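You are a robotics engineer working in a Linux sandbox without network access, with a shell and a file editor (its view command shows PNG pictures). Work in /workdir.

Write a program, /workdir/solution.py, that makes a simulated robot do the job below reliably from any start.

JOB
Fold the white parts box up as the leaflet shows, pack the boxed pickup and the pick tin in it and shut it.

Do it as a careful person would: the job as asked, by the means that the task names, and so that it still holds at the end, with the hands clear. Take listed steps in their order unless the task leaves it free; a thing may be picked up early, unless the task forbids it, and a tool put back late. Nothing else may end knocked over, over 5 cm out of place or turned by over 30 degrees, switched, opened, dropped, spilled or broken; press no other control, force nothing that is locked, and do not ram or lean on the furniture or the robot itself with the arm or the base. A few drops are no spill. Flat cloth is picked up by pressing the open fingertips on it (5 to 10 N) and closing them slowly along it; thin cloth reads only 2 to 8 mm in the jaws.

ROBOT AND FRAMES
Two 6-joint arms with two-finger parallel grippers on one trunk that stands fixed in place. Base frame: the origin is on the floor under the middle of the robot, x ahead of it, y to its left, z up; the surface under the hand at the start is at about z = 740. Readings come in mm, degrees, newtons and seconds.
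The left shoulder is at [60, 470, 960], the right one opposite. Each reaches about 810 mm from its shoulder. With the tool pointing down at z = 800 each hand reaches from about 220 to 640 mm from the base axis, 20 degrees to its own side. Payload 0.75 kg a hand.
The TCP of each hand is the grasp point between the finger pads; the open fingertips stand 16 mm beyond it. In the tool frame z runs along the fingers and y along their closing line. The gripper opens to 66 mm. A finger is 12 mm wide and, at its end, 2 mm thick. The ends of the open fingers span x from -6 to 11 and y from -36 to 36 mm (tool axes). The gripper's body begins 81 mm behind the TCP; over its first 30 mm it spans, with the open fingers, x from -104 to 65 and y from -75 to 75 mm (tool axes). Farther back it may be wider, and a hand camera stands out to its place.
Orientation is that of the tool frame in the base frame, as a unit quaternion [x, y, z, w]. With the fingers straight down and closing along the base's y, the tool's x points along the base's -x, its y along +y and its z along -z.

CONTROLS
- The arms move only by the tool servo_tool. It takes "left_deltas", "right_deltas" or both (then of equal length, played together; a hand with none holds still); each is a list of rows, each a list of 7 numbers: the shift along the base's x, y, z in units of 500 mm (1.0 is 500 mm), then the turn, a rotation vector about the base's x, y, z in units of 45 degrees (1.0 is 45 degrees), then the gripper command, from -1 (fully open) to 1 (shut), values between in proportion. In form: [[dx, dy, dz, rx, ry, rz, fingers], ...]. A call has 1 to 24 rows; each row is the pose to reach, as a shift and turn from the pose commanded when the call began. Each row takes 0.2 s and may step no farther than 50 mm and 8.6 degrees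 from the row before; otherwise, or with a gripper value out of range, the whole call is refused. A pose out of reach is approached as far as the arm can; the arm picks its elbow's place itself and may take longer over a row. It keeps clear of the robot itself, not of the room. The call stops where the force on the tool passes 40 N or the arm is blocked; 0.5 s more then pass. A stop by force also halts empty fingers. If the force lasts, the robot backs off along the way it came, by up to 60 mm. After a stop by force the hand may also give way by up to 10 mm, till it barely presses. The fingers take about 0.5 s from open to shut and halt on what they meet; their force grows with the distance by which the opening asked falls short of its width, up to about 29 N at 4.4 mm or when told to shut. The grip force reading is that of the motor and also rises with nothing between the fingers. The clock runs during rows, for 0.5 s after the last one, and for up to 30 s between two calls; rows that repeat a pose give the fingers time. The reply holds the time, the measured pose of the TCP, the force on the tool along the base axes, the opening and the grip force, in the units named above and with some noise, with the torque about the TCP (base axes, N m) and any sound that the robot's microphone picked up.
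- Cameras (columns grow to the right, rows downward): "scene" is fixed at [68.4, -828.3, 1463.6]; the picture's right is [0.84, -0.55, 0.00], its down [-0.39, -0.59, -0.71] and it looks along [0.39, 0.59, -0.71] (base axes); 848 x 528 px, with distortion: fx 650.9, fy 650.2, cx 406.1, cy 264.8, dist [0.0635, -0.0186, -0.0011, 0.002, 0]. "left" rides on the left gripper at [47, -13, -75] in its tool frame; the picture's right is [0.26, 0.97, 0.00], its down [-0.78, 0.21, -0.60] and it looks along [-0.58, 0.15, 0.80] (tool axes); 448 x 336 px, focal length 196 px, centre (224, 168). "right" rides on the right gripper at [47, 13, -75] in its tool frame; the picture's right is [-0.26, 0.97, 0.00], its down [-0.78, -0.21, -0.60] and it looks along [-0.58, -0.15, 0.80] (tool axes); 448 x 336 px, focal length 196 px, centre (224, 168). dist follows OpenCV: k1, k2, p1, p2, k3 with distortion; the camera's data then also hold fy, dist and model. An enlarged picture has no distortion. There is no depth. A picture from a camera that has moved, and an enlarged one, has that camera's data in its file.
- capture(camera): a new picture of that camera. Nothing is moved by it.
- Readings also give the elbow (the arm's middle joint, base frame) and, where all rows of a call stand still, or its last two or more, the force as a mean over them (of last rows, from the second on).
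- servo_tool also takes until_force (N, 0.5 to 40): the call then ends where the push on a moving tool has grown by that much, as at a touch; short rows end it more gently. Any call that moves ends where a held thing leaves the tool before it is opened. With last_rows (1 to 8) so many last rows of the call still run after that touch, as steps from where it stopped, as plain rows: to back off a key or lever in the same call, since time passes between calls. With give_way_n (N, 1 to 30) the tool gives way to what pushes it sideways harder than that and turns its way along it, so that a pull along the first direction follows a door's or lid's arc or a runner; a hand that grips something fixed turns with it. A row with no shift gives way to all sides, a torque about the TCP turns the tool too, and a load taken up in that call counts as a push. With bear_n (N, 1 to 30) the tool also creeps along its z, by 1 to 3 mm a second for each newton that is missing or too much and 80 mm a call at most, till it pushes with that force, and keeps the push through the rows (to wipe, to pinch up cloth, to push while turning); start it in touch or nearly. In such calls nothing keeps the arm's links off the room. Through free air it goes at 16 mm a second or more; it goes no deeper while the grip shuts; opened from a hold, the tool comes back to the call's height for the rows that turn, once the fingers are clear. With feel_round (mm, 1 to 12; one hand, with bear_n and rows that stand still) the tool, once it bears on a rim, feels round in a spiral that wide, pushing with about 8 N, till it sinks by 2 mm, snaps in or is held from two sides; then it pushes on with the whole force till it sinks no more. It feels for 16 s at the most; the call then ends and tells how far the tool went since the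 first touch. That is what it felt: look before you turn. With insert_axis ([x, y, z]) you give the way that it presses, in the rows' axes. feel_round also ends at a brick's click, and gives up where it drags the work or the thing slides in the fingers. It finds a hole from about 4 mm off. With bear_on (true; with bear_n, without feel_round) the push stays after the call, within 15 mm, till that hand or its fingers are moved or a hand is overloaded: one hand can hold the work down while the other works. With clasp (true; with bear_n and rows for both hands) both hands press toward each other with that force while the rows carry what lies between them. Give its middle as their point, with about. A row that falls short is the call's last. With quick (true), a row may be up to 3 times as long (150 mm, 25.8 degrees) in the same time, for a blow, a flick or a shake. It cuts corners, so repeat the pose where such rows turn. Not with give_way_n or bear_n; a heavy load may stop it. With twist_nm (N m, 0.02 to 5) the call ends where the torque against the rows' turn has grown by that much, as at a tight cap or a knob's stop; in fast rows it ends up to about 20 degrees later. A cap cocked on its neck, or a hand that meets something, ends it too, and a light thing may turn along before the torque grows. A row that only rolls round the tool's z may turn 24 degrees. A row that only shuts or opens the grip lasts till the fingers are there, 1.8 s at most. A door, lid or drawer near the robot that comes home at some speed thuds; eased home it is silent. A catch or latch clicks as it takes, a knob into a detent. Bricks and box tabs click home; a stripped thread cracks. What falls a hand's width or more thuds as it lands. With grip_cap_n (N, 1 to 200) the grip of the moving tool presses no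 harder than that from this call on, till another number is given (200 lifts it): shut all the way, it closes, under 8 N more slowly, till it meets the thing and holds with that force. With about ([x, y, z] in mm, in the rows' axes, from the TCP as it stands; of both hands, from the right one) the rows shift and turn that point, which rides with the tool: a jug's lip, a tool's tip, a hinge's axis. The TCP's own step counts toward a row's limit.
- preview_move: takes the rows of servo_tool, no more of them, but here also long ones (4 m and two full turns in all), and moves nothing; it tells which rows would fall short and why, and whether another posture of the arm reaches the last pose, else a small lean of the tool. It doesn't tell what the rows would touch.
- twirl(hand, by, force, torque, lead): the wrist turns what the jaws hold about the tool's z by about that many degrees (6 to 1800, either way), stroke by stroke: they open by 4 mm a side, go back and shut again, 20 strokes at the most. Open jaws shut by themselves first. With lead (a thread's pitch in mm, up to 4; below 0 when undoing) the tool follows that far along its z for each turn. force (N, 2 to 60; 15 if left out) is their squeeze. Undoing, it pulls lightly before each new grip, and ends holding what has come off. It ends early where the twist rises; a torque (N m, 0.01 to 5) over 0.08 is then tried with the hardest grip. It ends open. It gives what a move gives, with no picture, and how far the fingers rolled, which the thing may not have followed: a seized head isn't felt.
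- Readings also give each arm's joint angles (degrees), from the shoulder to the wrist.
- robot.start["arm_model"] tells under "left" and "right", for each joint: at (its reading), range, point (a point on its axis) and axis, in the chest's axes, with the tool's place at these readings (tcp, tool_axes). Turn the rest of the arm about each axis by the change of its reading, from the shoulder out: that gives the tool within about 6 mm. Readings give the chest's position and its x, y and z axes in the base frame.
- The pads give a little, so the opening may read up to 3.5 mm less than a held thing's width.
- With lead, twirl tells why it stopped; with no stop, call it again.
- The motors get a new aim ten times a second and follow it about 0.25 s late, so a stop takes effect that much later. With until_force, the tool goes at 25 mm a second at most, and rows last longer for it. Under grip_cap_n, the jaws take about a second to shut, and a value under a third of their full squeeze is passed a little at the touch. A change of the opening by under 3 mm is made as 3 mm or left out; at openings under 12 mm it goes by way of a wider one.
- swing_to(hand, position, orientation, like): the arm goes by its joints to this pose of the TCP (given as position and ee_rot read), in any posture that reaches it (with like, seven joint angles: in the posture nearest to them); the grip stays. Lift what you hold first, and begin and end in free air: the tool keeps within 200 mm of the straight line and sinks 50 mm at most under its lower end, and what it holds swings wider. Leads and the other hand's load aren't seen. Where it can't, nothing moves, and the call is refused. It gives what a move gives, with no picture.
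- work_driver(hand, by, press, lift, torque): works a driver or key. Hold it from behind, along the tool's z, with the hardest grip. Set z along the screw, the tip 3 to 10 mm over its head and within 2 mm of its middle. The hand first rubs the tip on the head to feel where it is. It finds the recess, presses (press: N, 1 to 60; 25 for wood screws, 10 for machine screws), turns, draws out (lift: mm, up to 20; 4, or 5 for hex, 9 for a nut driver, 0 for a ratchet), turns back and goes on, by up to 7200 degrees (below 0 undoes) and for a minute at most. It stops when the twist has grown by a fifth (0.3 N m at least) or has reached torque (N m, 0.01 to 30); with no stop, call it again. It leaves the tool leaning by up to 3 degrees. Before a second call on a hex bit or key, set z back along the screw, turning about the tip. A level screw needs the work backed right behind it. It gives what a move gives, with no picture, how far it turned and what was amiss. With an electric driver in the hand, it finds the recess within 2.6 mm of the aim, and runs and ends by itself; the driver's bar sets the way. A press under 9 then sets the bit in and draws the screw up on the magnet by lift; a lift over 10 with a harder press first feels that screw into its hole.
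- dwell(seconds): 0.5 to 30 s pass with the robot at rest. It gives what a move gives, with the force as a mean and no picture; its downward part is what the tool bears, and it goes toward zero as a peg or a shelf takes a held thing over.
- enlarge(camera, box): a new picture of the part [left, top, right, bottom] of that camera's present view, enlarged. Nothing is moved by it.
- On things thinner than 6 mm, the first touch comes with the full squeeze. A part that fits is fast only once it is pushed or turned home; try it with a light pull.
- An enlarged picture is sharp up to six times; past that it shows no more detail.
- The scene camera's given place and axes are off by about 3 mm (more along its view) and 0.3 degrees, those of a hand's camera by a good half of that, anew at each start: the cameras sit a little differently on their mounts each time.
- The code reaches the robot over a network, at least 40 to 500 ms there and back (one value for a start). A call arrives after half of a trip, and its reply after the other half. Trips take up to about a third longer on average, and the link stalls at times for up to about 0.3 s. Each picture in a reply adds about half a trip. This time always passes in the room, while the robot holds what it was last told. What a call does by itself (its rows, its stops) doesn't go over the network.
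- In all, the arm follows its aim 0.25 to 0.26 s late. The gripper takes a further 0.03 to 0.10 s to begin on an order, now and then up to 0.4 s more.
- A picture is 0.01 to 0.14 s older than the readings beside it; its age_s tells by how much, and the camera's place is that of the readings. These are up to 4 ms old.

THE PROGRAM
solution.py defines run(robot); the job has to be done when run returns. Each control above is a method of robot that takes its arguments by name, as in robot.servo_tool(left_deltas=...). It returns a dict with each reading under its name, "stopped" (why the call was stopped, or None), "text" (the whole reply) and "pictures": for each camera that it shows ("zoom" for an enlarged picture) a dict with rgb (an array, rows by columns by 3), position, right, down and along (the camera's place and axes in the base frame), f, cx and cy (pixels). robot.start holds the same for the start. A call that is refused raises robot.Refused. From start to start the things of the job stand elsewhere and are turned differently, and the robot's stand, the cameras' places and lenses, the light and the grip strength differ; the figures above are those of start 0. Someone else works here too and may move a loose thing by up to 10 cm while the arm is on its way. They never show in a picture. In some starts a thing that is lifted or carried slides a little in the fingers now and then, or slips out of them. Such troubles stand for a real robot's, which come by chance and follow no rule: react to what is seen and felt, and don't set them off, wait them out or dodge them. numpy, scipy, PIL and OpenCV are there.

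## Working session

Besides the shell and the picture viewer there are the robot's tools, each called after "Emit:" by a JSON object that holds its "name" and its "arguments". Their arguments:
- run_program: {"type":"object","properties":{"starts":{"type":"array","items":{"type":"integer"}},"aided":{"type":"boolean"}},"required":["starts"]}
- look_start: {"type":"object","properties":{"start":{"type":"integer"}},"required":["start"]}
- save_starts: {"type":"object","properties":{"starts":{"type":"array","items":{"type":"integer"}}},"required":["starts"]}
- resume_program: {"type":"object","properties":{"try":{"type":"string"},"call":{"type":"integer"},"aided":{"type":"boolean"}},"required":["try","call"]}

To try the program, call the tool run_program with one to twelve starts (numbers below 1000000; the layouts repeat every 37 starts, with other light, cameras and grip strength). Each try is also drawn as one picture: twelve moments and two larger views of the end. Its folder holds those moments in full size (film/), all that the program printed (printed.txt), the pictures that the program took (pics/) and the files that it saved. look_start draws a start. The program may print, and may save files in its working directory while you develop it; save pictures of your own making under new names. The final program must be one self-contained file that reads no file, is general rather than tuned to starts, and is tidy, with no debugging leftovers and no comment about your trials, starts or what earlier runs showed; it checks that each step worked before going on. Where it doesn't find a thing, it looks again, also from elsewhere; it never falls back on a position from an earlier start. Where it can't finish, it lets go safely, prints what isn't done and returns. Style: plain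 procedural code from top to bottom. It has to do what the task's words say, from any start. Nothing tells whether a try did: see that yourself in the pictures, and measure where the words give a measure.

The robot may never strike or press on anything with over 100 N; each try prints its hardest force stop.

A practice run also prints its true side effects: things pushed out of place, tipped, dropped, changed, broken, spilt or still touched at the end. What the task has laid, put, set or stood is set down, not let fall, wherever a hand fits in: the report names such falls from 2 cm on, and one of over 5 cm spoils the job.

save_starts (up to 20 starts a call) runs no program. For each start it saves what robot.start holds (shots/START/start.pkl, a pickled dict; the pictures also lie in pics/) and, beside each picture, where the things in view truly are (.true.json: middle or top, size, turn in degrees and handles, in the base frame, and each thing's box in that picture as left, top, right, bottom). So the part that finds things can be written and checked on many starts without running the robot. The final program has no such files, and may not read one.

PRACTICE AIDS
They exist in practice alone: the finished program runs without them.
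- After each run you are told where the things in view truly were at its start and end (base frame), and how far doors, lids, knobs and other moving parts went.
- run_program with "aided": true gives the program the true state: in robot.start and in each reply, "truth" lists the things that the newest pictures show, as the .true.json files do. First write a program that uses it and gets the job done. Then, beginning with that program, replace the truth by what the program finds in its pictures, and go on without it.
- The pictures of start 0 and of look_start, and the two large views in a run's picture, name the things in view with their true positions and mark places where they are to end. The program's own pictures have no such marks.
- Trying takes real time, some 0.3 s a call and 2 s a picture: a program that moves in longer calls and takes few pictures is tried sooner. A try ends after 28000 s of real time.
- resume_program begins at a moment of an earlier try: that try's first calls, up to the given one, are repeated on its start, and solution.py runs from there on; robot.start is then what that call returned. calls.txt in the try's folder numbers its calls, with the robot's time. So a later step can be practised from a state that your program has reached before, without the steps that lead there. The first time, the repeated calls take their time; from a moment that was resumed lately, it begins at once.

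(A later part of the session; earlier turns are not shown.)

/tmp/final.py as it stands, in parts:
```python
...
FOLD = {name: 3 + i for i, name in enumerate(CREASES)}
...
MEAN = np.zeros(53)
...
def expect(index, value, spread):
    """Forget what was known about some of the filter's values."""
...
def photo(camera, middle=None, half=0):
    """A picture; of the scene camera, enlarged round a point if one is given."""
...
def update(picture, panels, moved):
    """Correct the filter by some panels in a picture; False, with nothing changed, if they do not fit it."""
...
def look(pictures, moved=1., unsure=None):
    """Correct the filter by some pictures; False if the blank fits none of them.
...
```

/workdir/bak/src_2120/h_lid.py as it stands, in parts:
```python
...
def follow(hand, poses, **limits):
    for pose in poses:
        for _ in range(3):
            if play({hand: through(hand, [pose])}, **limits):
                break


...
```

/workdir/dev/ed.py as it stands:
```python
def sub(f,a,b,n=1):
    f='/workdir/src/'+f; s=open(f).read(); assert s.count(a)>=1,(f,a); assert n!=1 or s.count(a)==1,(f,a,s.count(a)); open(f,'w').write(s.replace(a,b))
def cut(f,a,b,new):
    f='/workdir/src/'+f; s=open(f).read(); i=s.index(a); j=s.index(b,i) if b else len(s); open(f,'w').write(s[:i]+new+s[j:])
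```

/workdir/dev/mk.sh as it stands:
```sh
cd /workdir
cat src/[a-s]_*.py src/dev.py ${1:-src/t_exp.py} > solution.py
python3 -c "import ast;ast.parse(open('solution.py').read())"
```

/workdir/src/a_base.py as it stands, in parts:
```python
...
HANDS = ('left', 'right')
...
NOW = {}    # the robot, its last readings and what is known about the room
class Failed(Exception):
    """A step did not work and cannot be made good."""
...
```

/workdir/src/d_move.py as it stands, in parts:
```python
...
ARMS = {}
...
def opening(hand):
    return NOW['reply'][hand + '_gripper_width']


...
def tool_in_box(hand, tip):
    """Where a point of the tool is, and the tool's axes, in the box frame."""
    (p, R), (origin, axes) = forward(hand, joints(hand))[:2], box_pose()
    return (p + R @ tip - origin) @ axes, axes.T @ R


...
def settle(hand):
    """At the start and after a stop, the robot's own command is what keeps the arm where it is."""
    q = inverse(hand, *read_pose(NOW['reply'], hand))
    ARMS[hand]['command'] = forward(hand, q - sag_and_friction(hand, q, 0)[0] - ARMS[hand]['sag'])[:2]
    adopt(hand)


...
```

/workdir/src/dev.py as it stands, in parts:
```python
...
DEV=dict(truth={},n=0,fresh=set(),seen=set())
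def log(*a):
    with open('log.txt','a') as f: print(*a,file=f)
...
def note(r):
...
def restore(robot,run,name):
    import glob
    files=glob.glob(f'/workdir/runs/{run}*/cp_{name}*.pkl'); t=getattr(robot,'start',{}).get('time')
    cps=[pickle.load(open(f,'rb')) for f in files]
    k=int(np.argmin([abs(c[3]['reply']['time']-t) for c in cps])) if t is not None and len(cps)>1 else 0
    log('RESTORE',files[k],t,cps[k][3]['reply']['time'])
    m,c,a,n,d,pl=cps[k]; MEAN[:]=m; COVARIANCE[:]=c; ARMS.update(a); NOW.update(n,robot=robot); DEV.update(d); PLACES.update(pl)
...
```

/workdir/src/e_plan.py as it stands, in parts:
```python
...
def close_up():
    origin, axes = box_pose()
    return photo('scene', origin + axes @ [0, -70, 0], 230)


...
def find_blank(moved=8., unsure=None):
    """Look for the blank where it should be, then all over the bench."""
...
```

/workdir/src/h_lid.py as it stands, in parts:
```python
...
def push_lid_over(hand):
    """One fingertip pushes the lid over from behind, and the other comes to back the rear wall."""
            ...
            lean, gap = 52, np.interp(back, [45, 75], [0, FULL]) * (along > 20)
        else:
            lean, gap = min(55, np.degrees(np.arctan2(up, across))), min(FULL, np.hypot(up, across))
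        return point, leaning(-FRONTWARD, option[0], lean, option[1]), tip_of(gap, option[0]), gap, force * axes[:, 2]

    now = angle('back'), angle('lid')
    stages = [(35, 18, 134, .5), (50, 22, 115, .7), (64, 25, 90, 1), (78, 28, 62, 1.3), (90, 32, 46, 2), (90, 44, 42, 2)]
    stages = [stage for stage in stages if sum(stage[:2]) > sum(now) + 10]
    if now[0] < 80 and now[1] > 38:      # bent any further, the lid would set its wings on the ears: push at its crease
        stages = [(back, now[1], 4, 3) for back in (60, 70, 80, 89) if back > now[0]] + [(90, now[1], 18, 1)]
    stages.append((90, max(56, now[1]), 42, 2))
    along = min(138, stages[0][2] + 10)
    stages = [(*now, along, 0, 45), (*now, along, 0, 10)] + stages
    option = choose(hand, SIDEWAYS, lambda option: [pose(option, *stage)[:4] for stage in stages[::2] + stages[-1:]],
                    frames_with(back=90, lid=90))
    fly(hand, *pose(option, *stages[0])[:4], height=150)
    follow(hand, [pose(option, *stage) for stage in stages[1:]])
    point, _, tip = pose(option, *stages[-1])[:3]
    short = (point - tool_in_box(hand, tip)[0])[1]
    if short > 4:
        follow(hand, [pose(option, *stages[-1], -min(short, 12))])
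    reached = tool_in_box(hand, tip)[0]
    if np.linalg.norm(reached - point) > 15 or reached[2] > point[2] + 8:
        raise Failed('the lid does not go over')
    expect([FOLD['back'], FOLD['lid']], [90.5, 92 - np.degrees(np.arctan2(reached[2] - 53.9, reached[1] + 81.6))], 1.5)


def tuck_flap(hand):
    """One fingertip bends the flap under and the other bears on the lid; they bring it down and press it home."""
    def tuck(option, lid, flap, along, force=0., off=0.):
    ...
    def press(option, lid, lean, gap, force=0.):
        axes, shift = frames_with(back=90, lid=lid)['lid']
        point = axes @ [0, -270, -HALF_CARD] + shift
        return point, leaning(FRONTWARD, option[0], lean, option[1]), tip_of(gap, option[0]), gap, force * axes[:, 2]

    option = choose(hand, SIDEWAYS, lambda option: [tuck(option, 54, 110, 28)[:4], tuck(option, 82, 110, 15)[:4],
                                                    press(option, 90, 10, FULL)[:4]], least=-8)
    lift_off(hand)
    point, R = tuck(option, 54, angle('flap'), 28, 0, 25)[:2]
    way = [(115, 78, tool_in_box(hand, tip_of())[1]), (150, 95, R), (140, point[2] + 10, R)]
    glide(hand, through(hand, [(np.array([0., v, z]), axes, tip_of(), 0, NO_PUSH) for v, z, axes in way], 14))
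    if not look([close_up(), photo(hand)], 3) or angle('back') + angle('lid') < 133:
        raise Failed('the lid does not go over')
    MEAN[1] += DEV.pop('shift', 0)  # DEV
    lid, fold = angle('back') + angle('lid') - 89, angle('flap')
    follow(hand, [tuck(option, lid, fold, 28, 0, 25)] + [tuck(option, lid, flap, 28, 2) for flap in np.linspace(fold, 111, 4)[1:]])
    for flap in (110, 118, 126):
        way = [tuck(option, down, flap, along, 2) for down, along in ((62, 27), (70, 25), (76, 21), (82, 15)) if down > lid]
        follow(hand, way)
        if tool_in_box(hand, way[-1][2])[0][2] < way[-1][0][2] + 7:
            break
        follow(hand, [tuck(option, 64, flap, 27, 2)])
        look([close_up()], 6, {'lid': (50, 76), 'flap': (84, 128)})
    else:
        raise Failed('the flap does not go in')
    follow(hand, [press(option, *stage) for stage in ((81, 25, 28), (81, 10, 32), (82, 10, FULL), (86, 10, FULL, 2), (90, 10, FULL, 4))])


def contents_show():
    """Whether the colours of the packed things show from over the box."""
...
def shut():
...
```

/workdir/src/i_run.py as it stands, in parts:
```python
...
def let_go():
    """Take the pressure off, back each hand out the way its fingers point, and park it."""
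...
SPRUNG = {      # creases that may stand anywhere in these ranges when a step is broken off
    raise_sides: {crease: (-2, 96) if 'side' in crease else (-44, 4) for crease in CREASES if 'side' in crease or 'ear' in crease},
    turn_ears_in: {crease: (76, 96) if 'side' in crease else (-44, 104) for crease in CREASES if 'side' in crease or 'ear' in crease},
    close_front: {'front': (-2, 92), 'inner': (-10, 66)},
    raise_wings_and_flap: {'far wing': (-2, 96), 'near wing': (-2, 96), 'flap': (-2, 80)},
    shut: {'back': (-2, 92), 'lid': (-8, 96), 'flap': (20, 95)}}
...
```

Emit:
{"name": "resume_program", "arguments": {"try": "runs/058_start74", "call": 870, "aided": true}}

```text
start 74: the program ran to its end; ended at 1838 s after 39 calls; force stops 0; side effects: none; picture: runs/059_start74/film.png
truly, at the start (base frame, mm): white parts box middle [440.0, -264.0, 741.0], turned 179.0 degrees; boxed pickup middle [420.0, 114.0, 750.0], turned 105.0 degrees; white parts box inside top [440.0, -266.0, 743.0], turned 179.0 degrees; pick tin middle [436.0, -1.0, 749.0], turned -179.0 degrees; white parts box back wall middle [438.0, -372.0, 741.0], turned to -0.0 degrees (shut 90.0, open 0.0); white parts box lid middle [437.0, -474.0, 741.0], turned to 0.0 degrees (shut 90.0, open 0.0); white parts box left back ear middle [550.0, -373.0, 741.0], turned to 0.0 degrees (shut 90.0, open 0.0); white parts box left lid wing middle [539.0, -478.0, 741.0], turned to 0.0 degrees (shut 90.0, open 0.0); white parts box right back ear middle [326.0, -370.0, 741.0], turned to 0.0 degrees (shut 90.0, open 0.0); white parts box right lid wing middle [335.0, -475.0, 741.0], turned to 0.0 degrees (shut 90.0, open 0.0); white parts box left side middle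 [552.0, -266.0, 741.0], turned to 0.0 degrees (shut 90.0, open 0.0); white parts box lid flap middle [436.0, -571.0, 741.0], turned to 0.0 degrees (shut 90.0, open 0.0); white parts box right side middle [328.0, -263.0, 741.0], turned to 0.0 degrees (shut 90.0, open 0.0); red jack plug middle [423.0, 377.0, 747.0], turned -90.0 degrees; white parts box front wall middle [441.0, -157.0, 741.0], turned to -0.0 degrees (shut 90.0, open 0.0); white parts box left front ear middle [553.0, -158.0, 741.0], turned to -0.0 degrees (shut 90.0, open 0.0)
truly, at the end (base frame, mm): white parts box middle [396.0, -42.0, 741.0], turned -178.0 degrees; boxed pickup middle [363.0, -53.0, 753.0], turned -87.0 degrees; white parts box inside top [396.0, -43.0, 743.0], turned -178.0 degrees; pick tin middle [438.0, -32.0, 752.0], turned 113.0 degrees; red jack plug middle [423.0, 377.0, 747.0], turned -90.0 degrees; green power lead middle [340.0, 271.0, 743.0]; green power plug middle [433.0, 302.0, 745.0], turned -90.0 degrees; bush nut middle [291.0, -705.0, 753.0], turned -90.0 degrees; green power plug middle [433.0, 238.0, 745.0], turned -90.0 degrees; bush nut middle [291.0, -747.0, 753.0], turned -90.0 degrees; white parts box lid middle [400.0, -141.0, 855.0], turned to 52.1 degrees (shut 90.0, open 0.0); white parts box right lid wing middle [318.0, -124.0, 855.0], turned to 90.9 degrees (shut 90.0, open 0.0); white parts box lid flap middle [399.0, -107.0, 940.0], turned to 49.7 degrees (shut 90.0, open 0.0); bush nut middle [291.0, -789.0, 753.0], turned -90.0 degrees; white parts box back wall middle [400.0, -140.0, 761.0], turned to 49.4 degrees (shut 90.0, open 0.0); white parts box right back ear middle [342.0, -122.0, 766.0], turned to 89.5 degrees (shut 90.0, open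 0.0)
truly, parts that move: white parts box back wall turns from 90 (shut) to 0 (open) degrees: -0 at the start, -1 to 90.6 on the way, 49.4 at the end; white parts box lid turns from 90 (shut) to 0 (open) degrees: 0 at the start, -0.3 to 88.7 on the way, 52.1 at the end; white parts box left back ear turns from 90 (shut) to 0 (open) degrees: 0 at the start, -60.8 to 172 on the way, 89 at the end; white parts box left lid wing turns from 90 (shut) to 0 (open) degrees: 0 at the start, 0 to 171.3 on the way, 93 at the end; white parts box right back ear turns from 90 (shut) to 0 (open) degrees: 0 at the start, -70 to 172 on the way, 89.5 at the end; white parts box right lid wing turns from 90 (shut) to 0 (open) degrees: 0 at the start, 0 to 172 on the way, 90.9 at the end; white parts box left side turns from 90 (shut) to 0 (open) degrees: 0 at the start, 0 to 158 on the way, 90.1 at the end; white parts box lid flap turns from 90 (shut) to 0 (open) degrees: 0 at the start, 0 to 106.3 on the way, 49.7 at the end
```

```bash
cd /workdir; cut -c1-170 runs/059_start74/log.txt
```

```text
RESTORE /workdir/runs/058_start74/cp_raised_870.pkl 1765.4 1765.2
  choose right margin 23 (1, 0)
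    . r #873 tip=[  -2.1 -267.6   75.3] miss=[-2.1 -1.  -1.2] F=[ 3 -1 -2] w=0.0/16.5 | B=24 P=54
    . r #874 tip=[  -0.2 -208.9  135.9] miss=[-0.2 -2.5 -1.8] F=[ 0  0 -2] w=0.0/16.7 | L=4
    . r #875 tip=[  -0.7 -155.4  150.7] miss=[-0.7 -3.2  0.1] F=[-2 -2  1] w=11.2/0.0 | B=61 L=6
    . r #876 tip=[  -0.5 -110.7  136.8] miss=[-0.5 -3.1 -1.7] F=[-1 -2  2] w=41.3/0.1 | B=75 L=8
    . r #877 tip=[ -1.2 -82.7 109.9] miss=[-1.2 -5.9 -2.9] F=[-3 -3  2] w=65.8/0.1 | B=88
    . r #878 tip=[  3.1 -68.7  89.9] miss=[  3.1 -10.2  -3.8] F=[-3 -5  3] w=65.8/0.0 | B=91 L=22
    . r #879 tip=[  3.2 -59.9  83. ] miss=[ 3.2 -6.4 -2.1] F=[-2 -2  4] w=63.3/0.7 | L=39
    . r #880 tip=[  3.1 -56.2  77.8] miss=[ 3.1 -8.5 -0.9] F=[-2 -2  4] w=60.5/1.3 | L=49
    . r #881 tip=[  3.  -50.9  74.3] miss=[  3.  -11.9  -4.3] F=[-2 -5  0] w=63.7/0.0 | L=59
  choose left margin 19 (-1, 10)
  look163 s134/195 l47/53 T=90~2(95) I=90~2(84) L=58~1(53) P=54~1(50) box=[393.2 -31.    1.9] off=[-0.8 -2.  -0.1] BAD
    . l #887 tip=[ -1.9  82.2 149.6] miss=[-1.9 -0.7 -1.3] F=[-3  3  1] w=33.6/0.0 | L=52 P=50 box=394,-28,2 t0
    . l #888 tip=[ -2.2  70.2 117.3] miss=[-2.2  0.8 -2.3] F=[-3  3  2] w=33.6/0.1 | P=62
    . l #889 tip=[  0.8  65.  113.5] miss=[0.8 2.3 0.3] F=[-5  6  3] w=33.2/0.1 | B=88 L=55 P=82 box=396,-28,2 t0
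    . l #890 tip=[  3.8  57.9 111.8] miss=[3.8 3.6 2.4] F=[-4  7  4] w=29.0/0.2 | B=85 L=60 P=94 box=399,-29,1 t0
    . l #891 tip=[  0.7  60.7 101.5] miss=[0.7 1.9 2.3] F=[2 3 3] w=29.0/0.1 | Ebf=91 L=65 P=85 box=397,-33,2 t0
    . l #892 tip=[-0.1 63.9 83.1] miss=[-0.1  0.2  1.8] F=[0 3 4] w=29.0/0.1 | Ebf=89 L=72 P=79 box=396,-40,2 t0
    . l #893 tip=[-0.5 67.6 69.1] miss=[-0.5  1.4 -0.8] F=[-1  3  3] w=26.2/0.0 | Ebn=90 L=77 P=76
    . l #894 tip=[-1.5 68.  62.5] miss=[-1.5 -0.2  2.3] F=[2 1 1] w=23.1/0.0 | B=86 L=80 P=71
    . l #895 tip=[-0.9 54.1 77.8] miss=[-0.9  1.6  1.1] F=[-2  4  2] w=28.7/0.1 | P=65
    . l #896 tip=[-0.6 53.8 77.4] miss=[-0.6  1.3  0.7] F=[-3  4  1] w=31.5/0.1 | 
    . l #897 tip=[-1.5 53.4 76. ] miss=[-1.5  0.5  1.6] F=[ 6 -4 -2] w=65.8/0.0 | 
    . l #898 tip=[-2.1 56.5 64.9] miss=[-2.1  2.5 -0. ] F=[0 1 5] w=65.8/0.1 | L=86 P=52
    . l #899 tip=[-2.2 57.9 60.9] miss=[-2.2  3.5  5.5] F=[ 0  4 13] w=65.5/0.0 | L=88 P=39
  contents [3840, 985]
```

```bash
cd /workdir; cat > /tmp/e.py <<'E'
exec(open('/workdir/dev/ed.py').read())
cut('h_lid.py',"    short = (point - tool_in_box","    reached = tool_in_box","")
cut('h_lid.py',"    for flap in (110, 118, 126):","    follow(hand, [press(option",'''    follow(hand, [tuck(option, max(62, lid), 110, 27, 2)])
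    for _ in range(4):      # the box slides back till the other hand bears it
        before = MEAN[:2].copy()
        follow(hand, [tuck(option, 67, 110, 26, 2)])
        expect([FOLD['back'], FOLD['lid'], FOLD['flap']], [88, 69, 105], [2, 4, 8])
        look([close_up(), photo(hand)], 6, {'lid': (60, 76), 'flap': (76, 124)})
        if np.linalg.norm(MEAN[:2] - before) < 3:
            break
    way = [tuck(option, down, 110, along, 2) for down, along in ((71, 25), (76, 21), (82, 15))]
    follow(hand, way)
    if tool_in_box(hand, way[-1][2])[0][2] > way[-1][0][2] + 8:
        raise Failed('the flap does not go in')
''')
E
python3 /tmp/e.py; cat > src/t_exp.py <<'E'
def run(robot):
    restore(robot,'058_','raised'); DEV.update(most=2,fails=0,shift=0)
    try:
        push_lid_over('right'); tuck_flap('left')
        expect([FOLD['back'], FOLD['lid'], FOLD['flap']], [88, 93, 87], 1.5)
        let_go(); contents_show()
    except Failed as e: log('FAILED',e)
E
sh dev/mk.sh
```

```text
(no output)
```

Emit:
{"name": "resume_program", "arguments": {"try": "runs/058_start74", "call": 870, "aided": true}}

```text
start 74: the program ran to its end; ended at 1844 s after 44 calls; force stops 0; side effects: none; picture: runs/060_start74/film.png
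truly, at the start (base frame, mm): white parts box middle [440.0, -264.0, 741.0], turned 179.0 degrees; boxed pickup middle [420.0, 114.0, 750.0], turned 105.0 degrees; white parts box inside top [440.0, -266.0, 743.0], turned 179.0 degrees; pick tin middle [436.0, -1.0, 749.0], turned -179.0 degrees; white parts box back wall middle [438.0, -372.0, 741.0], turned to -0.0 degrees (shut 90.0, open 0.0); white parts box lid middle [437.0, -474.0, 741.0], turned to 0.0 degrees (shut 90.0, open 0.0); white parts box left back ear middle [550.0, -373.0, 741.0], turned to 0.0 degrees (shut 90.0, open 0.0); white parts box left lid wing middle [539.0, -478.0, 741.0], turned to 0.0 degrees (shut 90.0, open 0.0); white parts box right back ear middle [326.0, -370.0, 741.0], turned to 0.0 degrees (shut 90.0, open 0.0); white parts box right lid wing middle [335.0, -475.0, 741.0], turned to 0.0 degrees (shut 90.0, open 0.0); white parts box left side middle [552.0, -266.0, 741.0], turned to 0.0 degrees (shut 90.0, open 0.0); white parts box lid flap middle [436.0, -571.0, 741.0], turned to 0.0 degrees (shut 90.0, open 0.0); white parts box right side middle [328.0, -263.0, 741.0], turned to 0.0 degrees (shut 90.0, open 0.0); red jack plug middle [423.0, 377.0, 747.0], turned -90.0 degrees; white parts box front wall middle [441.0, -157.0, 741.0], turned to -0.0 degrees (shut 90.0, open 0.0); white parts box left front ear middle [553.0, -158.0, 741.0], turned to -0.0 degrees (shut 90.0, open 0.0)
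truly, at the end (base frame, mm): white parts box middle [394.0, -41.0, 741.0], turned -178.0 degrees; white parts box inside top [394.0, -43.0, 743.0], turned -178.0 degrees; red jack plug middle [423.0, 377.0, 747.0], turned -90.0 degrees; green power lead middle [340.0, 271.0, 743.0]; green power plug middle [433.0, 302.0, 745.0], turned -90.0 degrees; bush nut middle [291.0, -705.0, 753.0], turned -90.0 degrees; green power plug middle [433.0, 238.0, 745.0], turned -90.0 degrees; bush nut middle [291.0, -747.0, 753.0], turned -90.0 degrees; bush nut middle [291.0, -789.0, 753.0], turned -90.0 degrees; white parts box back wall middle [398.0, -124.0, 767.0], turned to 87.7 degrees (shut 90.0, open 0.0); peg board middle [274.0, -810.0, 749.0], turned -90.0 degrees
truly, parts that move: white parts box back wall turns from 90 (shut) to 0 (open) degrees: -0 at the start, -0 to 90.6 on the way, 87.7 at the end; white parts box lid turns from 90 (shut) to 0 (open) degrees: 0 at the start, -0.2 to 94.8 on the way, 94.8 at the end; white parts box left back ear turns from 90 (shut) to 0 (open) degrees: 0 at the start, 0 to 93.2 on the way, 89.5 at the end; white parts box left lid wing turns from 90 (shut) to 0 (open) degrees: 0 at the start, 0 to 93.6 on the way, 93 at the end; white parts box right back ear turns from 90 (shut) to 0 (open) degrees: 0 at the start, 0 to 93 on the way, 89.6 at the end; white parts box right lid wing turns from 90 (shut) to 0 (open) degrees: 0 at the start, 0 to 91.6 on the way, 90.9 at the end; white parts box left side turns from 90 (shut) to 0 (open) degrees: 0 at the start, 0 to 90.1 on the way, 90.1 at the end; white parts box lid flap turns from 90 (shut) to 0 (open) degrees: 0 at the start, 0 to 107.4 on the way, 84.9 at the end
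```

```bash
cd /workdir; cut -c1-170 runs/060_start74/log.txt | tail -n +9
```

```text
    . r #879 tip=[  3.8 -60.1  84.2] miss=[ 3.8 -6.6 -1. ] F=[-2 -3  5] w=63.3/0.8 | L=38
    . r #880 tip=[  3.5 -55.4  77.2] miss=[ 3.5 -7.8 -1.4] F=[-2 -2  4] w=60.9/1.3 | L=50
  choose left margin 3 (-1, 0)
  look163 s177/190 l41/42 T=90~2(95) I=90~2(84) box=[394.1 -36.6   1.8] off=[-1.9 -1.6 -0.2] BAD
    . l #886 tip=[ -0.   73.9 162.5] miss=[-0.  -0.4 -1.7] F=[-2  3  0] w=33.6/0.0 | box=396,-35,2 t0
    . l #887 tip=[  0.8  64.1 131.4] miss=[ 0.8  0.7 -0.5] F=[-2  3  3] w=33.6/0.3 | L=54 P=75
    . l #888 tip=[  0.8  60.4 124.3] miss=[ 0.8  3.1 -0.7] F=[-2  6  2] w=33.9/0.3 | L=56 P=90
    . l #889 tip=[  2.8  53.2 121. ] miss=[2.8 4.  0.4] F=[-4  7  2] w=31.1/0.7 | P=107
    . l #890 tip=[-1.8 58.  98.8] miss=[-1.8 -0.7 -0.4] F=[0 2 2] w=31.1/0.7 | B=86 L=66 P=99 box=395,-41,2 t0
    . l #891 tip=[-1.7 62.1 87.2] miss=[-1.7  0.  -0.6] F=[1 1 2] w=31.1/1.1 | L=71 P=96
  look164 s66/82 l0/5 s153/201 l19/24 T=90~2(95) I=90~2(84) L=68~1(72) P=99~1(95) box=[393.2 -42.    1.8] off=[-1.8 -1.  -0.2] BAD
    . l #894 tip=[ 1.6 64.9 87.1] miss=[ 1.6  2.8 -0.7] F=[-3  5  2] w=31.1/0.6 | Ebf=90 P=100
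  look165 s70/82 l0/9 s140/199 l19/29 T=90~2(95) I=90~2(84) L=68~1(72) P=104~1(100) Ebn=95~1(91) box=[393.2 -41.9   1.9] off=[-1.8 -0.9 -0.1] BAD
    . l #897 tip=[ 0.7 66.  77.3] miss=[ 0.7  1.9 -1.4] F=[1 2 2] w=28.7/1.5 | Ebn=90 L=76 P=103
    . l #898 tip=[-0.4 69.5 68.4] miss=[-0.4  3.3 -1.5] F=[-1  2  2] w=25.5/1.6 | L=80 P=98
    . l #899 tip=[-0.6 71.7 57.7] miss=[-0.6  3.5 -2.5] F=[1 1 2] w=19.9/2.1 | L=86 P=93
    . l #900 tip=[-3.3 53.4 75.8] miss=[-3.3  0.9 -0.9] F=[-3  4  1] w=28.0/0.1 | P=91
    . l #901 tip=[-4.4 51.7 75.5] miss=[-4.4 -0.8 -1.2] F=[-4  4  0] w=30.8/0.1 | 
    . l #902 tip=[-5.6 51.4 74.4] miss=[-5.6 -1.4  0.1] F=[ 4 -5 -1] w=65.8/0.0 | 
    . l #903 tip=[-7.1 55.  62. ] miss=[-7.1  1.1 -2.9] F=[1 0 3] w=65.8/0.5 | L=90 P=89
    . l #904 tip=[-7.3 56.4 49.4] miss=[-7.3  2.  -6. ] F=[-1  0  3] w=65.8/0.3 | L=95 P=85
  contents [0, 0]
```

```bash
cd /workdir; tail -4 runs/059_start74/calls.txt; cat > src/t_exp.py <<'E'
def run(robot):
    restore(robot,'058_start74','pack'); DEV.update(most=2,fails=0,shift=0)
    NOW['reply']=robot.start; note(robot.start)
    for h in HANDS: settle(h); ARMS[h]['gap']=opening(h)
    MEAN[:2]=394,-38
    try:
        let_go(); find_blank(8,SPRUNG[shut]); shut()
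    except Failed as e: log('FAILED',e)
E
sh dev/mk.sh
```

```text
906 1833.4 s servo_tool
907 1834.4 s servo_tool
908 1834.5 s capture
909 1837.9 s servo_tool
```

Emit:
{"name": "resume_program", "arguments": {"try": "runs/059_start74", "call": 909, "aided": true}}

```text
start 74: the program ran to its end; ended at 1931 s after 53 calls; force stops 0; side effects: none; picture: runs/061_start74/film.png
truly, at the start (base frame, mm): white parts box middle [440.0, -264.0, 741.0], turned 179.0 degrees; boxed pickup middle [420.0, 114.0, 750.0], turned 105.0 degrees; white parts box inside top [440.0, -266.0, 743.0], turned 179.0 degrees; pick tin middle [436.0, -1.0, 749.0], turned -179.0 degrees; white parts box back wall middle [438.0, -372.0, 741.0], turned to -0.0 degrees (shut 90.0, open 0.0); white parts box lid middle [437.0, -474.0, 741.0], turned to 0.0 degrees (shut 90.0, open 0.0); white parts box left back ear middle [550.0, -373.0, 741.0], turned to 0.0 degrees (shut 90.0, open 0.0); white parts box left lid wing middle [539.0, -478.0, 741.0], turned to 0.0 degrees (shut 90.0, open 0.0); white parts box right back ear middle [326.0, -370.0, 741.0], turned to 0.0 degrees (shut 90.0, open 0.0); white parts box right lid wing middle [335.0, -475.0, 741.0], turned to 0.0 degrees (shut 90.0, open 0.0); white parts box left side middle [552.0, -266.0, 741.0], turned to 0.0 degrees (shut 90.0, open 0.0); white parts box lid flap middle [436.0, -571.0, 741.0], turned to 0.0 degrees (shut 90.0, open 0.0); white parts box right side middle [328.0, -263.0, 741.0], turned to 0.0 degrees (shut 90.0, open 0.0); red jack plug middle [423.0, 377.0, 747.0], turned -90.0 degrees; white parts box front wall middle [441.0, -157.0, 741.0], turned to -0.0 degrees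 (shut 90.0, open 0.0); white parts box left front ear middle [553.0, -158.0, 741.0], turned to -0.0 degrees (shut 90.0, open 0.0)
truly, at the end (base frame, mm): white parts box middle [396.0, -41.0, 741.0], turned -177.0 degrees; white parts box inside top [396.0, -43.0, 743.0], turned -177.0 degrees; red jack plug middle [423.0, 377.0, 747.0], turned -90.0 degrees; green power lead middle [340.0, 271.0, 743.0]; green power plug middle [433.0, 302.0, 745.0], turned -90.0 degrees; bush nut middle [291.0, -705.0, 753.0], turned -90.0 degrees; green power plug middle [433.0, 238.0, 745.0], turned -90.0 degrees; bush nut middle [291.0, -747.0, 753.0], turned -90.0 degrees; white parts box back wall middle [400.0, -124.0, 767.0], turned to 87.7 degrees (shut 90.0, open 0.0); peg board middle [274.0, -810.0, 749.0], turned -90.0 degrees; white parts box right lid wing middle [315.0, -50.0, 769.0], turned to 90.3 degrees (shut 90.0, open 0.0)
truly, parts that move: white parts box back wall turns from 90 (shut) to 0 (open) degrees: -0 at the start, -0 to 90.6 on the way, 87.7 at the end; white parts box lid turns from 90 (shut) to 0 (open) degrees: 0 at the start, -0.2 to 94.9 on the way, 94.8 at the end; white parts box left back ear turns from 90 (shut) to 0 (open) degrees: 0 at the start, 0 to 93.3 on the way, 89.5 at the end; white parts box left lid wing turns from 90 (shut) to 0 (open) degrees: 0 at the start, 0 to 93.6 on the way, 92.2 at the end; white parts box right back ear turns from 90 (shut) to 0 (open) degrees: 0 at the start, 0 to 93.1 on the way, 89.5 at the end; white parts box right lid wing turns from 90 (shut) to 0 (open) degrees: 0 at the start, 0 to 91.6 on the way, 90.3 at the end; white parts box left side turns from 90 (shut) to 0 (open) degrees: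 0 at the start, 0 to 90.1 on the way, 90.1 at the end; white parts box lid flap turns from 90 (shut) to 0 (open) degrees: 0 at the start, 0 to 109.2 on the way, 84.9 at the end
```

```bash
cd /workdir; cut -c1-170 runs/061_start74/log.txt
```

```text
RESTORE /workdir/runs/058_start74/cp_pack_840.pkl 1837.9 1702.3
  look158 s132/212 s209/279 B=58~2(49) L=39~2(52) P=65~4(50) Ebn=95~1(90) box=[394.4 -42.7   2.1] off=[-1.6 -0.7  0.1] BAD
  contents [3302, 838]
  choose left margin 24 
  look160 l97/141 T=90~2(95) I=90~2(84) B=58~2(49) L=39~2(52) P=65~4(50) Ebf=94~1(89) Ebn=95~1(90) box=[394.1 -42.4   2.3] off=[-1.9 -0.4  0.3] BAD
    . l #852 tip=[-0.5 77.3 52.5] miss=[-0.5 -0.2 -2. ] F=[ 1  1 16] w=65.8/0.1 | Sn=91 Ebf=89 Ebn=90 B=49 L=52 P=50 box=396,-41,2 t0
CHECKPOINT raised call 852
  choose right margin 23 (1, 0)
    . r #855 tip=[   1.6 -120.1   59.4] miss=[ 1.6 -1.2 -0.7] F=[-3 -2  3] w=0.0/25.2 | 
    . r #856 tip=[   0.8 -105.5   51.7] miss=[0.8 3.2 0.6] F=[-4 -3  5] w=0.0/25.8 | B=64 L=56
    . r #857 tip=[  1.3 -97.   54.8] miss=[ 1.3  2.6 -0.2] F=[ 0 -3  1] w=0.0/25.5 | B=74
    . r #858 tip=[  1.3 -88.3  56.2] miss=[ 1.3  1.8 -1.1] F=[ 0 -2  2] w=0.0/25.6 | B=83
    . r #859 tip=[  1.1 -81.3  57. ] miss=[ 1.1 -0.1 -1. ] F=[-2 -2  3] w=0.0/25.6 | B=90
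    . r #860 tip=[  0.1 -70.5  68.7] miss=[ 0.1  0.9 -0.1] F=[-1  0  2] w=40.9/0.6 | B=83 L=62
    . r #861 tip=[  0.5 -48.8  75.6] miss=[ 0.5 -1.2 -3. ] F=[-3 -2  2] w=60.5/0.1 | B=87 L=64
  choose left margin 18 (-1, 0)
  look161 s143/177 l11/38 T=90~2(95) I=90~2(84) B=92~1(87) L=59~1(65) P=64~2(49) Ebf=94~1(90) Ebn=95~1(90) box=[395.1 -40.5   2.1] off=[-1.9 -1.5  0.1] BAD
    . l #867 tip=[ -0.3  92.5 126.9] miss=[-0.3  0.5 -3.3] F=[-3  2  1] w=33.6/0.0 | box=397,-39,2 t0
    . l #868 tip=[  1.4  73.5 100.9] miss=[ 1.4  1.1 -3.2] F=[-2  4  1] w=33.6/0.5 | B=84 L=68 P=78
    . l #869 tip=[ 1.1 68.6 96.6] miss=[ 1.1  2.6 -3.2] F=[-2  5  2] w=33.6/0.2 | P=90
    . l #870 tip=[ 2.1 59.3 95.9] miss=[ 2.1  0.6 -1.6] F=[-1  4  2] w=31.1/1.0 | P=107
    . l #871 tip=[ 1.7 59.8 95.5] miss=[ 1.7  0.8 -3. ] F=[-1  4  1] w=31.1/0.8 | 
    . l #872 tip=[-0.4 63.1 83.2] miss=[-0.4  1.  -4.6] F=[-1  1  2] w=28.3/2.5 | L=74 P=109
  look162 s65/79 l12/15 s128/182 l8/32 T=90~2(95) I=90~2(84) L=70~1(74) P=83~1(109) Ebf=94~1(89) Ebn=95~1(89) box=[395.1 -40.    2.1] off=[-1.9 -1.   0.1] BAD
    . l #875 tip=[ 0.6 63.4 76.1] miss=[ 0.6 -0.7 -2.6] F=[0 3 3] w=28.0/1.4 | L=76 Wf=92
    . l #876 tip=[ 0.3 65.8 65.7] miss=[ 0.3 -0.3 -4.2] F=[0 1 2] w=25.9/2.8 | B=86 L=81 P=108
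   STOP stopped in row 2 (left hand): the held thing left the tool; the commanded pose is now the measured one
   STOP stopped in row 2 (left hand): the held thing left the tool; the commanded pose is now the measured one
    . l #879 tip=[-1.2 66.9 61.1] miss=[0. 0. 0.] F=[-1  3  0] w=21.0/3.4 | L=84 P=104 box=396,-41,3 t0
    . l #880 tip=[-2.8 52.2 74.1] miss=[-2.8 -0.3 -2.6] F=[-3  3  2] w=28.3/0.3 | P=92
    . l #881 tip=[-2.8 52.3 73.8] miss=[-2.8 -0.1 -2.8] F=[-4  4  1] w=31.1/1.0 | 
    . l #882 tip=[-3.3 52.7 71.6] miss=[-3.3 -0.1 -2.7] F=[ 4 -5 -1] w=65.8/0.1 | L=86
    . l #883 tip=[-4.5 56.9 56.8] miss=[-4.5  3.  -8.1] F=[ 1 -1  3] w=65.8/0.5 | L=92 P=88
    . l #884 tip=[-3.9 57.4 49.2] miss=[-3.9  3.  -6.2] F=[-3  4  9] w=65.5/0.0 | L=95 P=85
  contents [0, 0]
```

```bash
cd /workdir; cat > /tmp/e.py <<'E'
exec(open('/workdir/dev/ed.py').read())
sub('h_lid.py',"now[1] > 38: ","now[1] > 30: ")
sub('h_lid.py',"    MEAN[1] += DEV.pop('shift', 0)  # DEV\n","")
E
python3 /tmp/e.py; cp src/t_full.txt src/t_exp.py; sh dev/mk.sh
```

```text
(no output)
```

Emit:
{"name": "run_program", "arguments": {"starts": [42,50,75,45,83,47,86,88,55,56,111,91], "aided": true}}

```text
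start 42: the program ran to its end; ended at 1821 s after 842 calls; force stops 0; side effects: none; picture: runs/062_start42/film.png
truly, at the start (base frame, mm): white parts box middle [448.0, -93.0, 741.0], turned 163.0 degrees; boxed pickup middle [469.0, 239.0, 750.0], turned 166.0 degrees; white parts box inside top [448.0, -95.0, 743.0], turned 163.0 degrees; pick tin middle [315.0, 116.0, 749.0], turned 7.0 degrees; white parts box right side middle [341.0, -60.0, 741.0], turned to 0.0 degrees (shut 90.0, open 0.0); white parts box right back ear middle [310.0, -162.0, 741.0], turned to 0.0 degrees (shut 90.0, open 0.0); green power plug middle [433.0, 388.0, 745.0], turned -90.0 degrees; white parts box back wall middle [416.0, -196.0, 741.0], turned to -0.0 degrees (shut 90.0, open 0.0); white parts box right front ear middle [374.0, 43.0, 741.0], turned to -0.0 degrees (shut 90.0, open 0.0); green power lead middle [340.0, 421.0, 743.0]; white parts box inner wall middle [498.0, 64.0, 741.0], turned to -0.0 degrees (shut 90.0, open 0.0); green power plug middle [433.0, 452.0, 745.0], turned -90.0 degrees; white parts box front wall middle [480.0, 9.0, 741.0], turned to -0.0 degrees (shut 90.0, open 0.0); white parts box right lid wing middle [288.0, -266.0, 741.0], turned to 0.0 degrees (shut 90.0, open 0.0); white parts box wall top middle [489.0, 36.0, 741.0], turned to -0.0 degrees (shut 90.0, open 0.0); white parts box lid middle [386.0, -293.0, 741.0], turned to 0.0 degrees (shut 90.0, open 0.0)
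truly, at the end (base frame, mm): white parts box middle [395.0, -42.0, 741.0], turned -179.0 degrees; white parts box inside top [395.0, -44.0, 743.0], turned -179.0 degrees; bush nut middle [291.0, -555.0, 753.0], turned -90.0 degrees; bush nut middle [291.0, -597.0, 753.0], turned -90.0 degrees; bush nut middle [291.0, -639.0, 753.0], turned -90.0 degrees; green power lead middle [340.0, 421.0, 743.0]; peg board middle [274.0, -660.0, 749.0], turned -90.0 degrees; red jack plug middle [423.0, 527.0, 747.0], turned -90.0 degrees; green power plug middle [433.0, 452.0, 745.0], turned -90.0 degrees; green power plug middle [433.0, 388.0, 745.0], turned -90.0 degrees; machine head middle [276.0, -833.0, 759.0], turned 90.0 degrees; machine head middle [276.0, -888.0, 759.0], turned 90.0 degrees
truly, parts that move: white parts box right side turns from 90 (shut) to 0 (open) degrees: 0 at the start, 0 to 158.1 on the way, 90.1 at the end; white parts box right back ear turns from 90 (shut) to 0 (open) degrees: 0 at the start, -60.8 to 172 on the way, 89.5 at the end; white parts box back wall turns from 90 (shut) to 0 (open) degrees: -0 at the start, -0.3 to 90.7 on the way, 87.7 at the end; white parts box right front ear turns from 90 (shut) to 0 (open) degrees: -0 at the start, -60.5 to 172 on the way, 89.6 at the end; white parts box inner wall turns from 90 (shut) to 0 (open) degrees: -0 at the start, -0 to 107.5 on the way, 84.4 at the end; white parts box front wall turns from 90 (shut) to 0 (open) degrees: -0 at the start, -0.2 to 90.6 on the way, 89.5 at the end; white parts box right lid wing turns from 90 (shut) to 0 (open) degrees: 0 at the start, 0 to 172 on the way, 91.3 at the end; white parts box wall top turns from 90 (shut) to 0 (open) degrees: -0 at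 the start, -0.8 to 97.4 on the way, 94.8 at the end
The box is folded, packed and shut.

start 50: the program ran to its end; ended at 1829 s after 804 calls; force stops 0; side effects: none; picture: runs/062_start50/film.png
truly, at the start (base frame, mm): white parts box middle [442.0, -96.0, 741.0], turned -178.0 degrees; boxed pickup middle [490.0, 226.0, 750.0], turned 31.0 degrees; white parts box inside top [442.0, -97.0, 743.0], turned -178.0 degrees; pick tin middle [384.0, 149.0, 749.0], turned 83.0 degrees; white parts box right side middle [330.0, -100.0, 741.0], turned to 0.0 degrees (shut 90.0, open 0.0); white parts box right back ear middle [334.0, -206.0, 741.0], turned to 0.0 degrees (shut 90.0, open 0.0); white parts box right front ear middle [327.0, 8.0, 741.0], turned to -0.0 degrees (shut 90.0, open 0.0); white parts box back wall middle [446.0, -203.0, 741.0], turned to -0.0 degrees (shut 90.0, open 0.0); white parts box front wall middle [439.0, 12.0, 741.0], turned to -0.0 degrees (shut 90.0, open 0.0); white parts box wall top middle [438.0, 40.0, 741.0], turned to -0.0 degrees (shut 90.0, open 0.0); white parts box inner wall middle [437.0, 69.0, 741.0], turned to -0.0 degrees (shut 90.0, open 0.0); green power lead middle [390.0, 371.0, 743.0]; green power plug middle [483.0, 338.0, 745.0], turned -90.0 degrees; white parts box right lid wing middle [348.0, -312.0, 741.0], turned to 0.0 degrees (shut 90.0, open 0.0); white parts box left side middle [554.0, -92.0, 741.0], turned to 0.0 degrees (shut 90.0, open 0.0); white parts box lid middle [450.0, -305.0, 741.0], turned to 0.0 degrees (shut 90.0, open 0.0)
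truly, at the end (base frame, mm): white parts box middle [397.0, -42.0, 741.0], turned -180.0 degrees; white parts box inside top [397.0, -44.0, 743.0], turned -180.0 degrees; green power lead middle [390.0, 371.0, 743.0]; bush nut middle [341.0, -605.0, 753.0], turned -90.0 degrees; red jack plug middle [473.0, 477.0, 747.0], turned -90.0 degrees; bush nut middle [341.0, -647.0, 753.0], turned -90.0 degrees; green power plug middle [483.0, 402.0, 745.0], turned -90.0 degrees; bush nut middle [341.0, -689.0, 753.0], turned -90.0 degrees; green power plug middle [483.0, 338.0, 745.0], turned -90.0 degrees; peg board middle [324.0, -710.0, 749.0], turned -90.0 degrees; white parts box right back ear middle [339.0, -121.0, 767.0], turned to 89.5 degrees (shut 90.0, open 0.0); white parts box back wall middle [398.0, -124.0, 767.0], turned to 87.7 degrees (shut 90.0, open 0.0)
truly, parts that move: white parts box right side turns from 90 (shut) to 0 (open) degrees: 0 at the start, 0 to 155 on the way, 89.8 at the end; white parts box right back ear turns from 90 (shut) to 0 (open) degrees: 0 at the start, -51 to 172 on the way, 89.5 at the end; white parts box right front ear turns from 90 (shut) to 0 (open) degrees: -0 at the start, -50.7 to 172 on the way, 89.6 at the end; white parts box back wall turns from 90 (shut) to 0 (open) degrees: -0 at the start, -0.3 to 90.7 on the way, 87.7 at the end; white parts box front wall turns from 90 (shut) to 0 (open) degrees: -0 at the start, -0.2 to 90.2 on the way, 89.5 at the end; white parts box wall top turns from 90 (shut) to 0 (open) degrees: -0 at the start, -0 to 97.4 on the way, 94.7 at the end; white parts box inner wall turns from 90 (shut) to 0 (open) degrees: -0 at the start, -0.1 to 109.3 on the way, 84.5 at the end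; white parts box right lid wing turns from 90 (shut) to 0 (open) degrees: 0 at the start, 0 to 172 on the way, 93.1 at the end
The box is folded, packed and shut.

start 75: the program ran to its end; ended at 1999 s after 943 calls; force stops 0; side effects: none; picture: runs/062_start75/film.png
truly, at the start (base frame, mm): white parts box middle [272.0, -65.0, 741.0], turned -168.0 degrees; boxed pickup middle [474.0, 171.0, 750.0], turned 11.0 degrees; white parts box inside top [272.0, -66.0, 743.0], turned -168.0 degrees; pick tin middle [357.0, 183.0, 749.0], turned 129.0 degrees; white parts box left side middle [382.0, -41.0, 741.0], turned to 0.0 degrees (shut 90.0, open 0.0); white parts box left back ear middle [404.0, -145.0, 741.0], turned to 0.0 degrees (shut 90.0, open 0.0); white parts box back wall middle [295.0, -170.0, 741.0], turned to -0.0 degrees (shut 90.0, open 0.0); green power plug middle [383.0, 288.0, 745.0], turned -90.0 degrees; white parts box left front ear middle [359.0, 64.0, 741.0], turned to -0.0 degrees (shut 90.0, open 0.0); green power plug middle [383.0, 352.0, 745.0], turned -90.0 degrees; white parts box front wall middle [250.0, 40.0, 741.0], turned to -0.0 degrees (shut 90.0, open 0.0); green power lead middle [290.0, 321.0, 743.0]; white parts box left lid wing middle [416.0, -251.0, 741.0], turned to 0.0 degrees (shut 90.0, open 0.0); white parts box lid middle [316.0, -269.0, 741.0], turned to 0.0 degrees (shut 90.0, open 0.0); white parts box wall top middle [243.0, 68.0, 741.0], turned to -0.0 degrees (shut 90.0, open 0.0); red jack plug middle [373.0, 427.0, 747.0], turned -90.0 degrees
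truly, at the end (base frame, mm): white parts box middle [401.0, -31.0, 741.0], turned -178.0 degrees; boxed pickup middle [364.0, -44.0, 753.0], turned -88.0 degrees; white parts box inside top [401.0, -33.0, 743.0], turned -178.0 degrees; pick tin middle [438.0, -21.0, 752.0], turned 161.0 degrees; red jack plug middle [373.0, 427.0, 747.0], turned -90.0 degrees; green power plug middle [383.0, 352.0, 745.0], turned -90.0 degrees; green power lead middle [290.0, 321.0, 743.0]; bush nut middle [241.0, -655.0, 753.0], turned -90.0 degrees; green power plug middle [383.0, 288.0, 745.0], turned -90.0 degrees; bush nut middle [241.0, -697.0, 753.0], turned -90.0 degrees; bush nut middle [241.0, -739.0, 753.0], turned -90.0 degrees; peg board middle [224.0, -760.0, 749.0], turned -90.0 degrees; white parts box back wall middle [404.0, -114.0, 767.0], turned to 87.7 degrees (shut 90.0, open 0.0); wiring chart middle [685.0, 600.0, 873.0], turned -90.0 degrees
truly, parts that move: white parts box left side turns from 90 (shut) to 0 (open) degrees: 0 at the start, 0 to 156.2 on the way, 89.9 at the end; white parts box left back ear turns from 90 (shut) to 0 (open) degrees: 0 at the start, -54.1 to 172 on the way, 89.5 at the end; white parts box back wall turns from 90 (shut) to 0 (open) degrees: -0 at the start, -0.7 to 90.6 on the way, 87.7 at the end; white parts box left front ear turns from 90 (shut) to 0 (open) degrees: -0 at the start, -53.8 to 172 on the way, 89.6 at the end; white parts box front wall turns from 90 (shut) to 0 (open) degrees: -0 at the start, -0.3 to 90.6 on the way, 89.5 at the end; white parts box left lid wing turns from 90 (shut) to 0 (open) degrees: 0 at the start, 0 to 169.7 on the way, 90.4 at the end; white parts box lid turns from 90 (shut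) to 0 (open) degrees: 0 at the start, -0.3 to 94.8 on the way, 94.8 at the end; white parts box wall top turns from 90 (shut) to 0 (open) degrees: -0 at the start, -0.3 to 97.3 on the way, 94.6 at the end
The box is folded, packed and shut.

start 45: the program ran to its end; ended at 1833 s after 878 calls; force stops 0; side effects: none; picture: runs/062_start45/film.png
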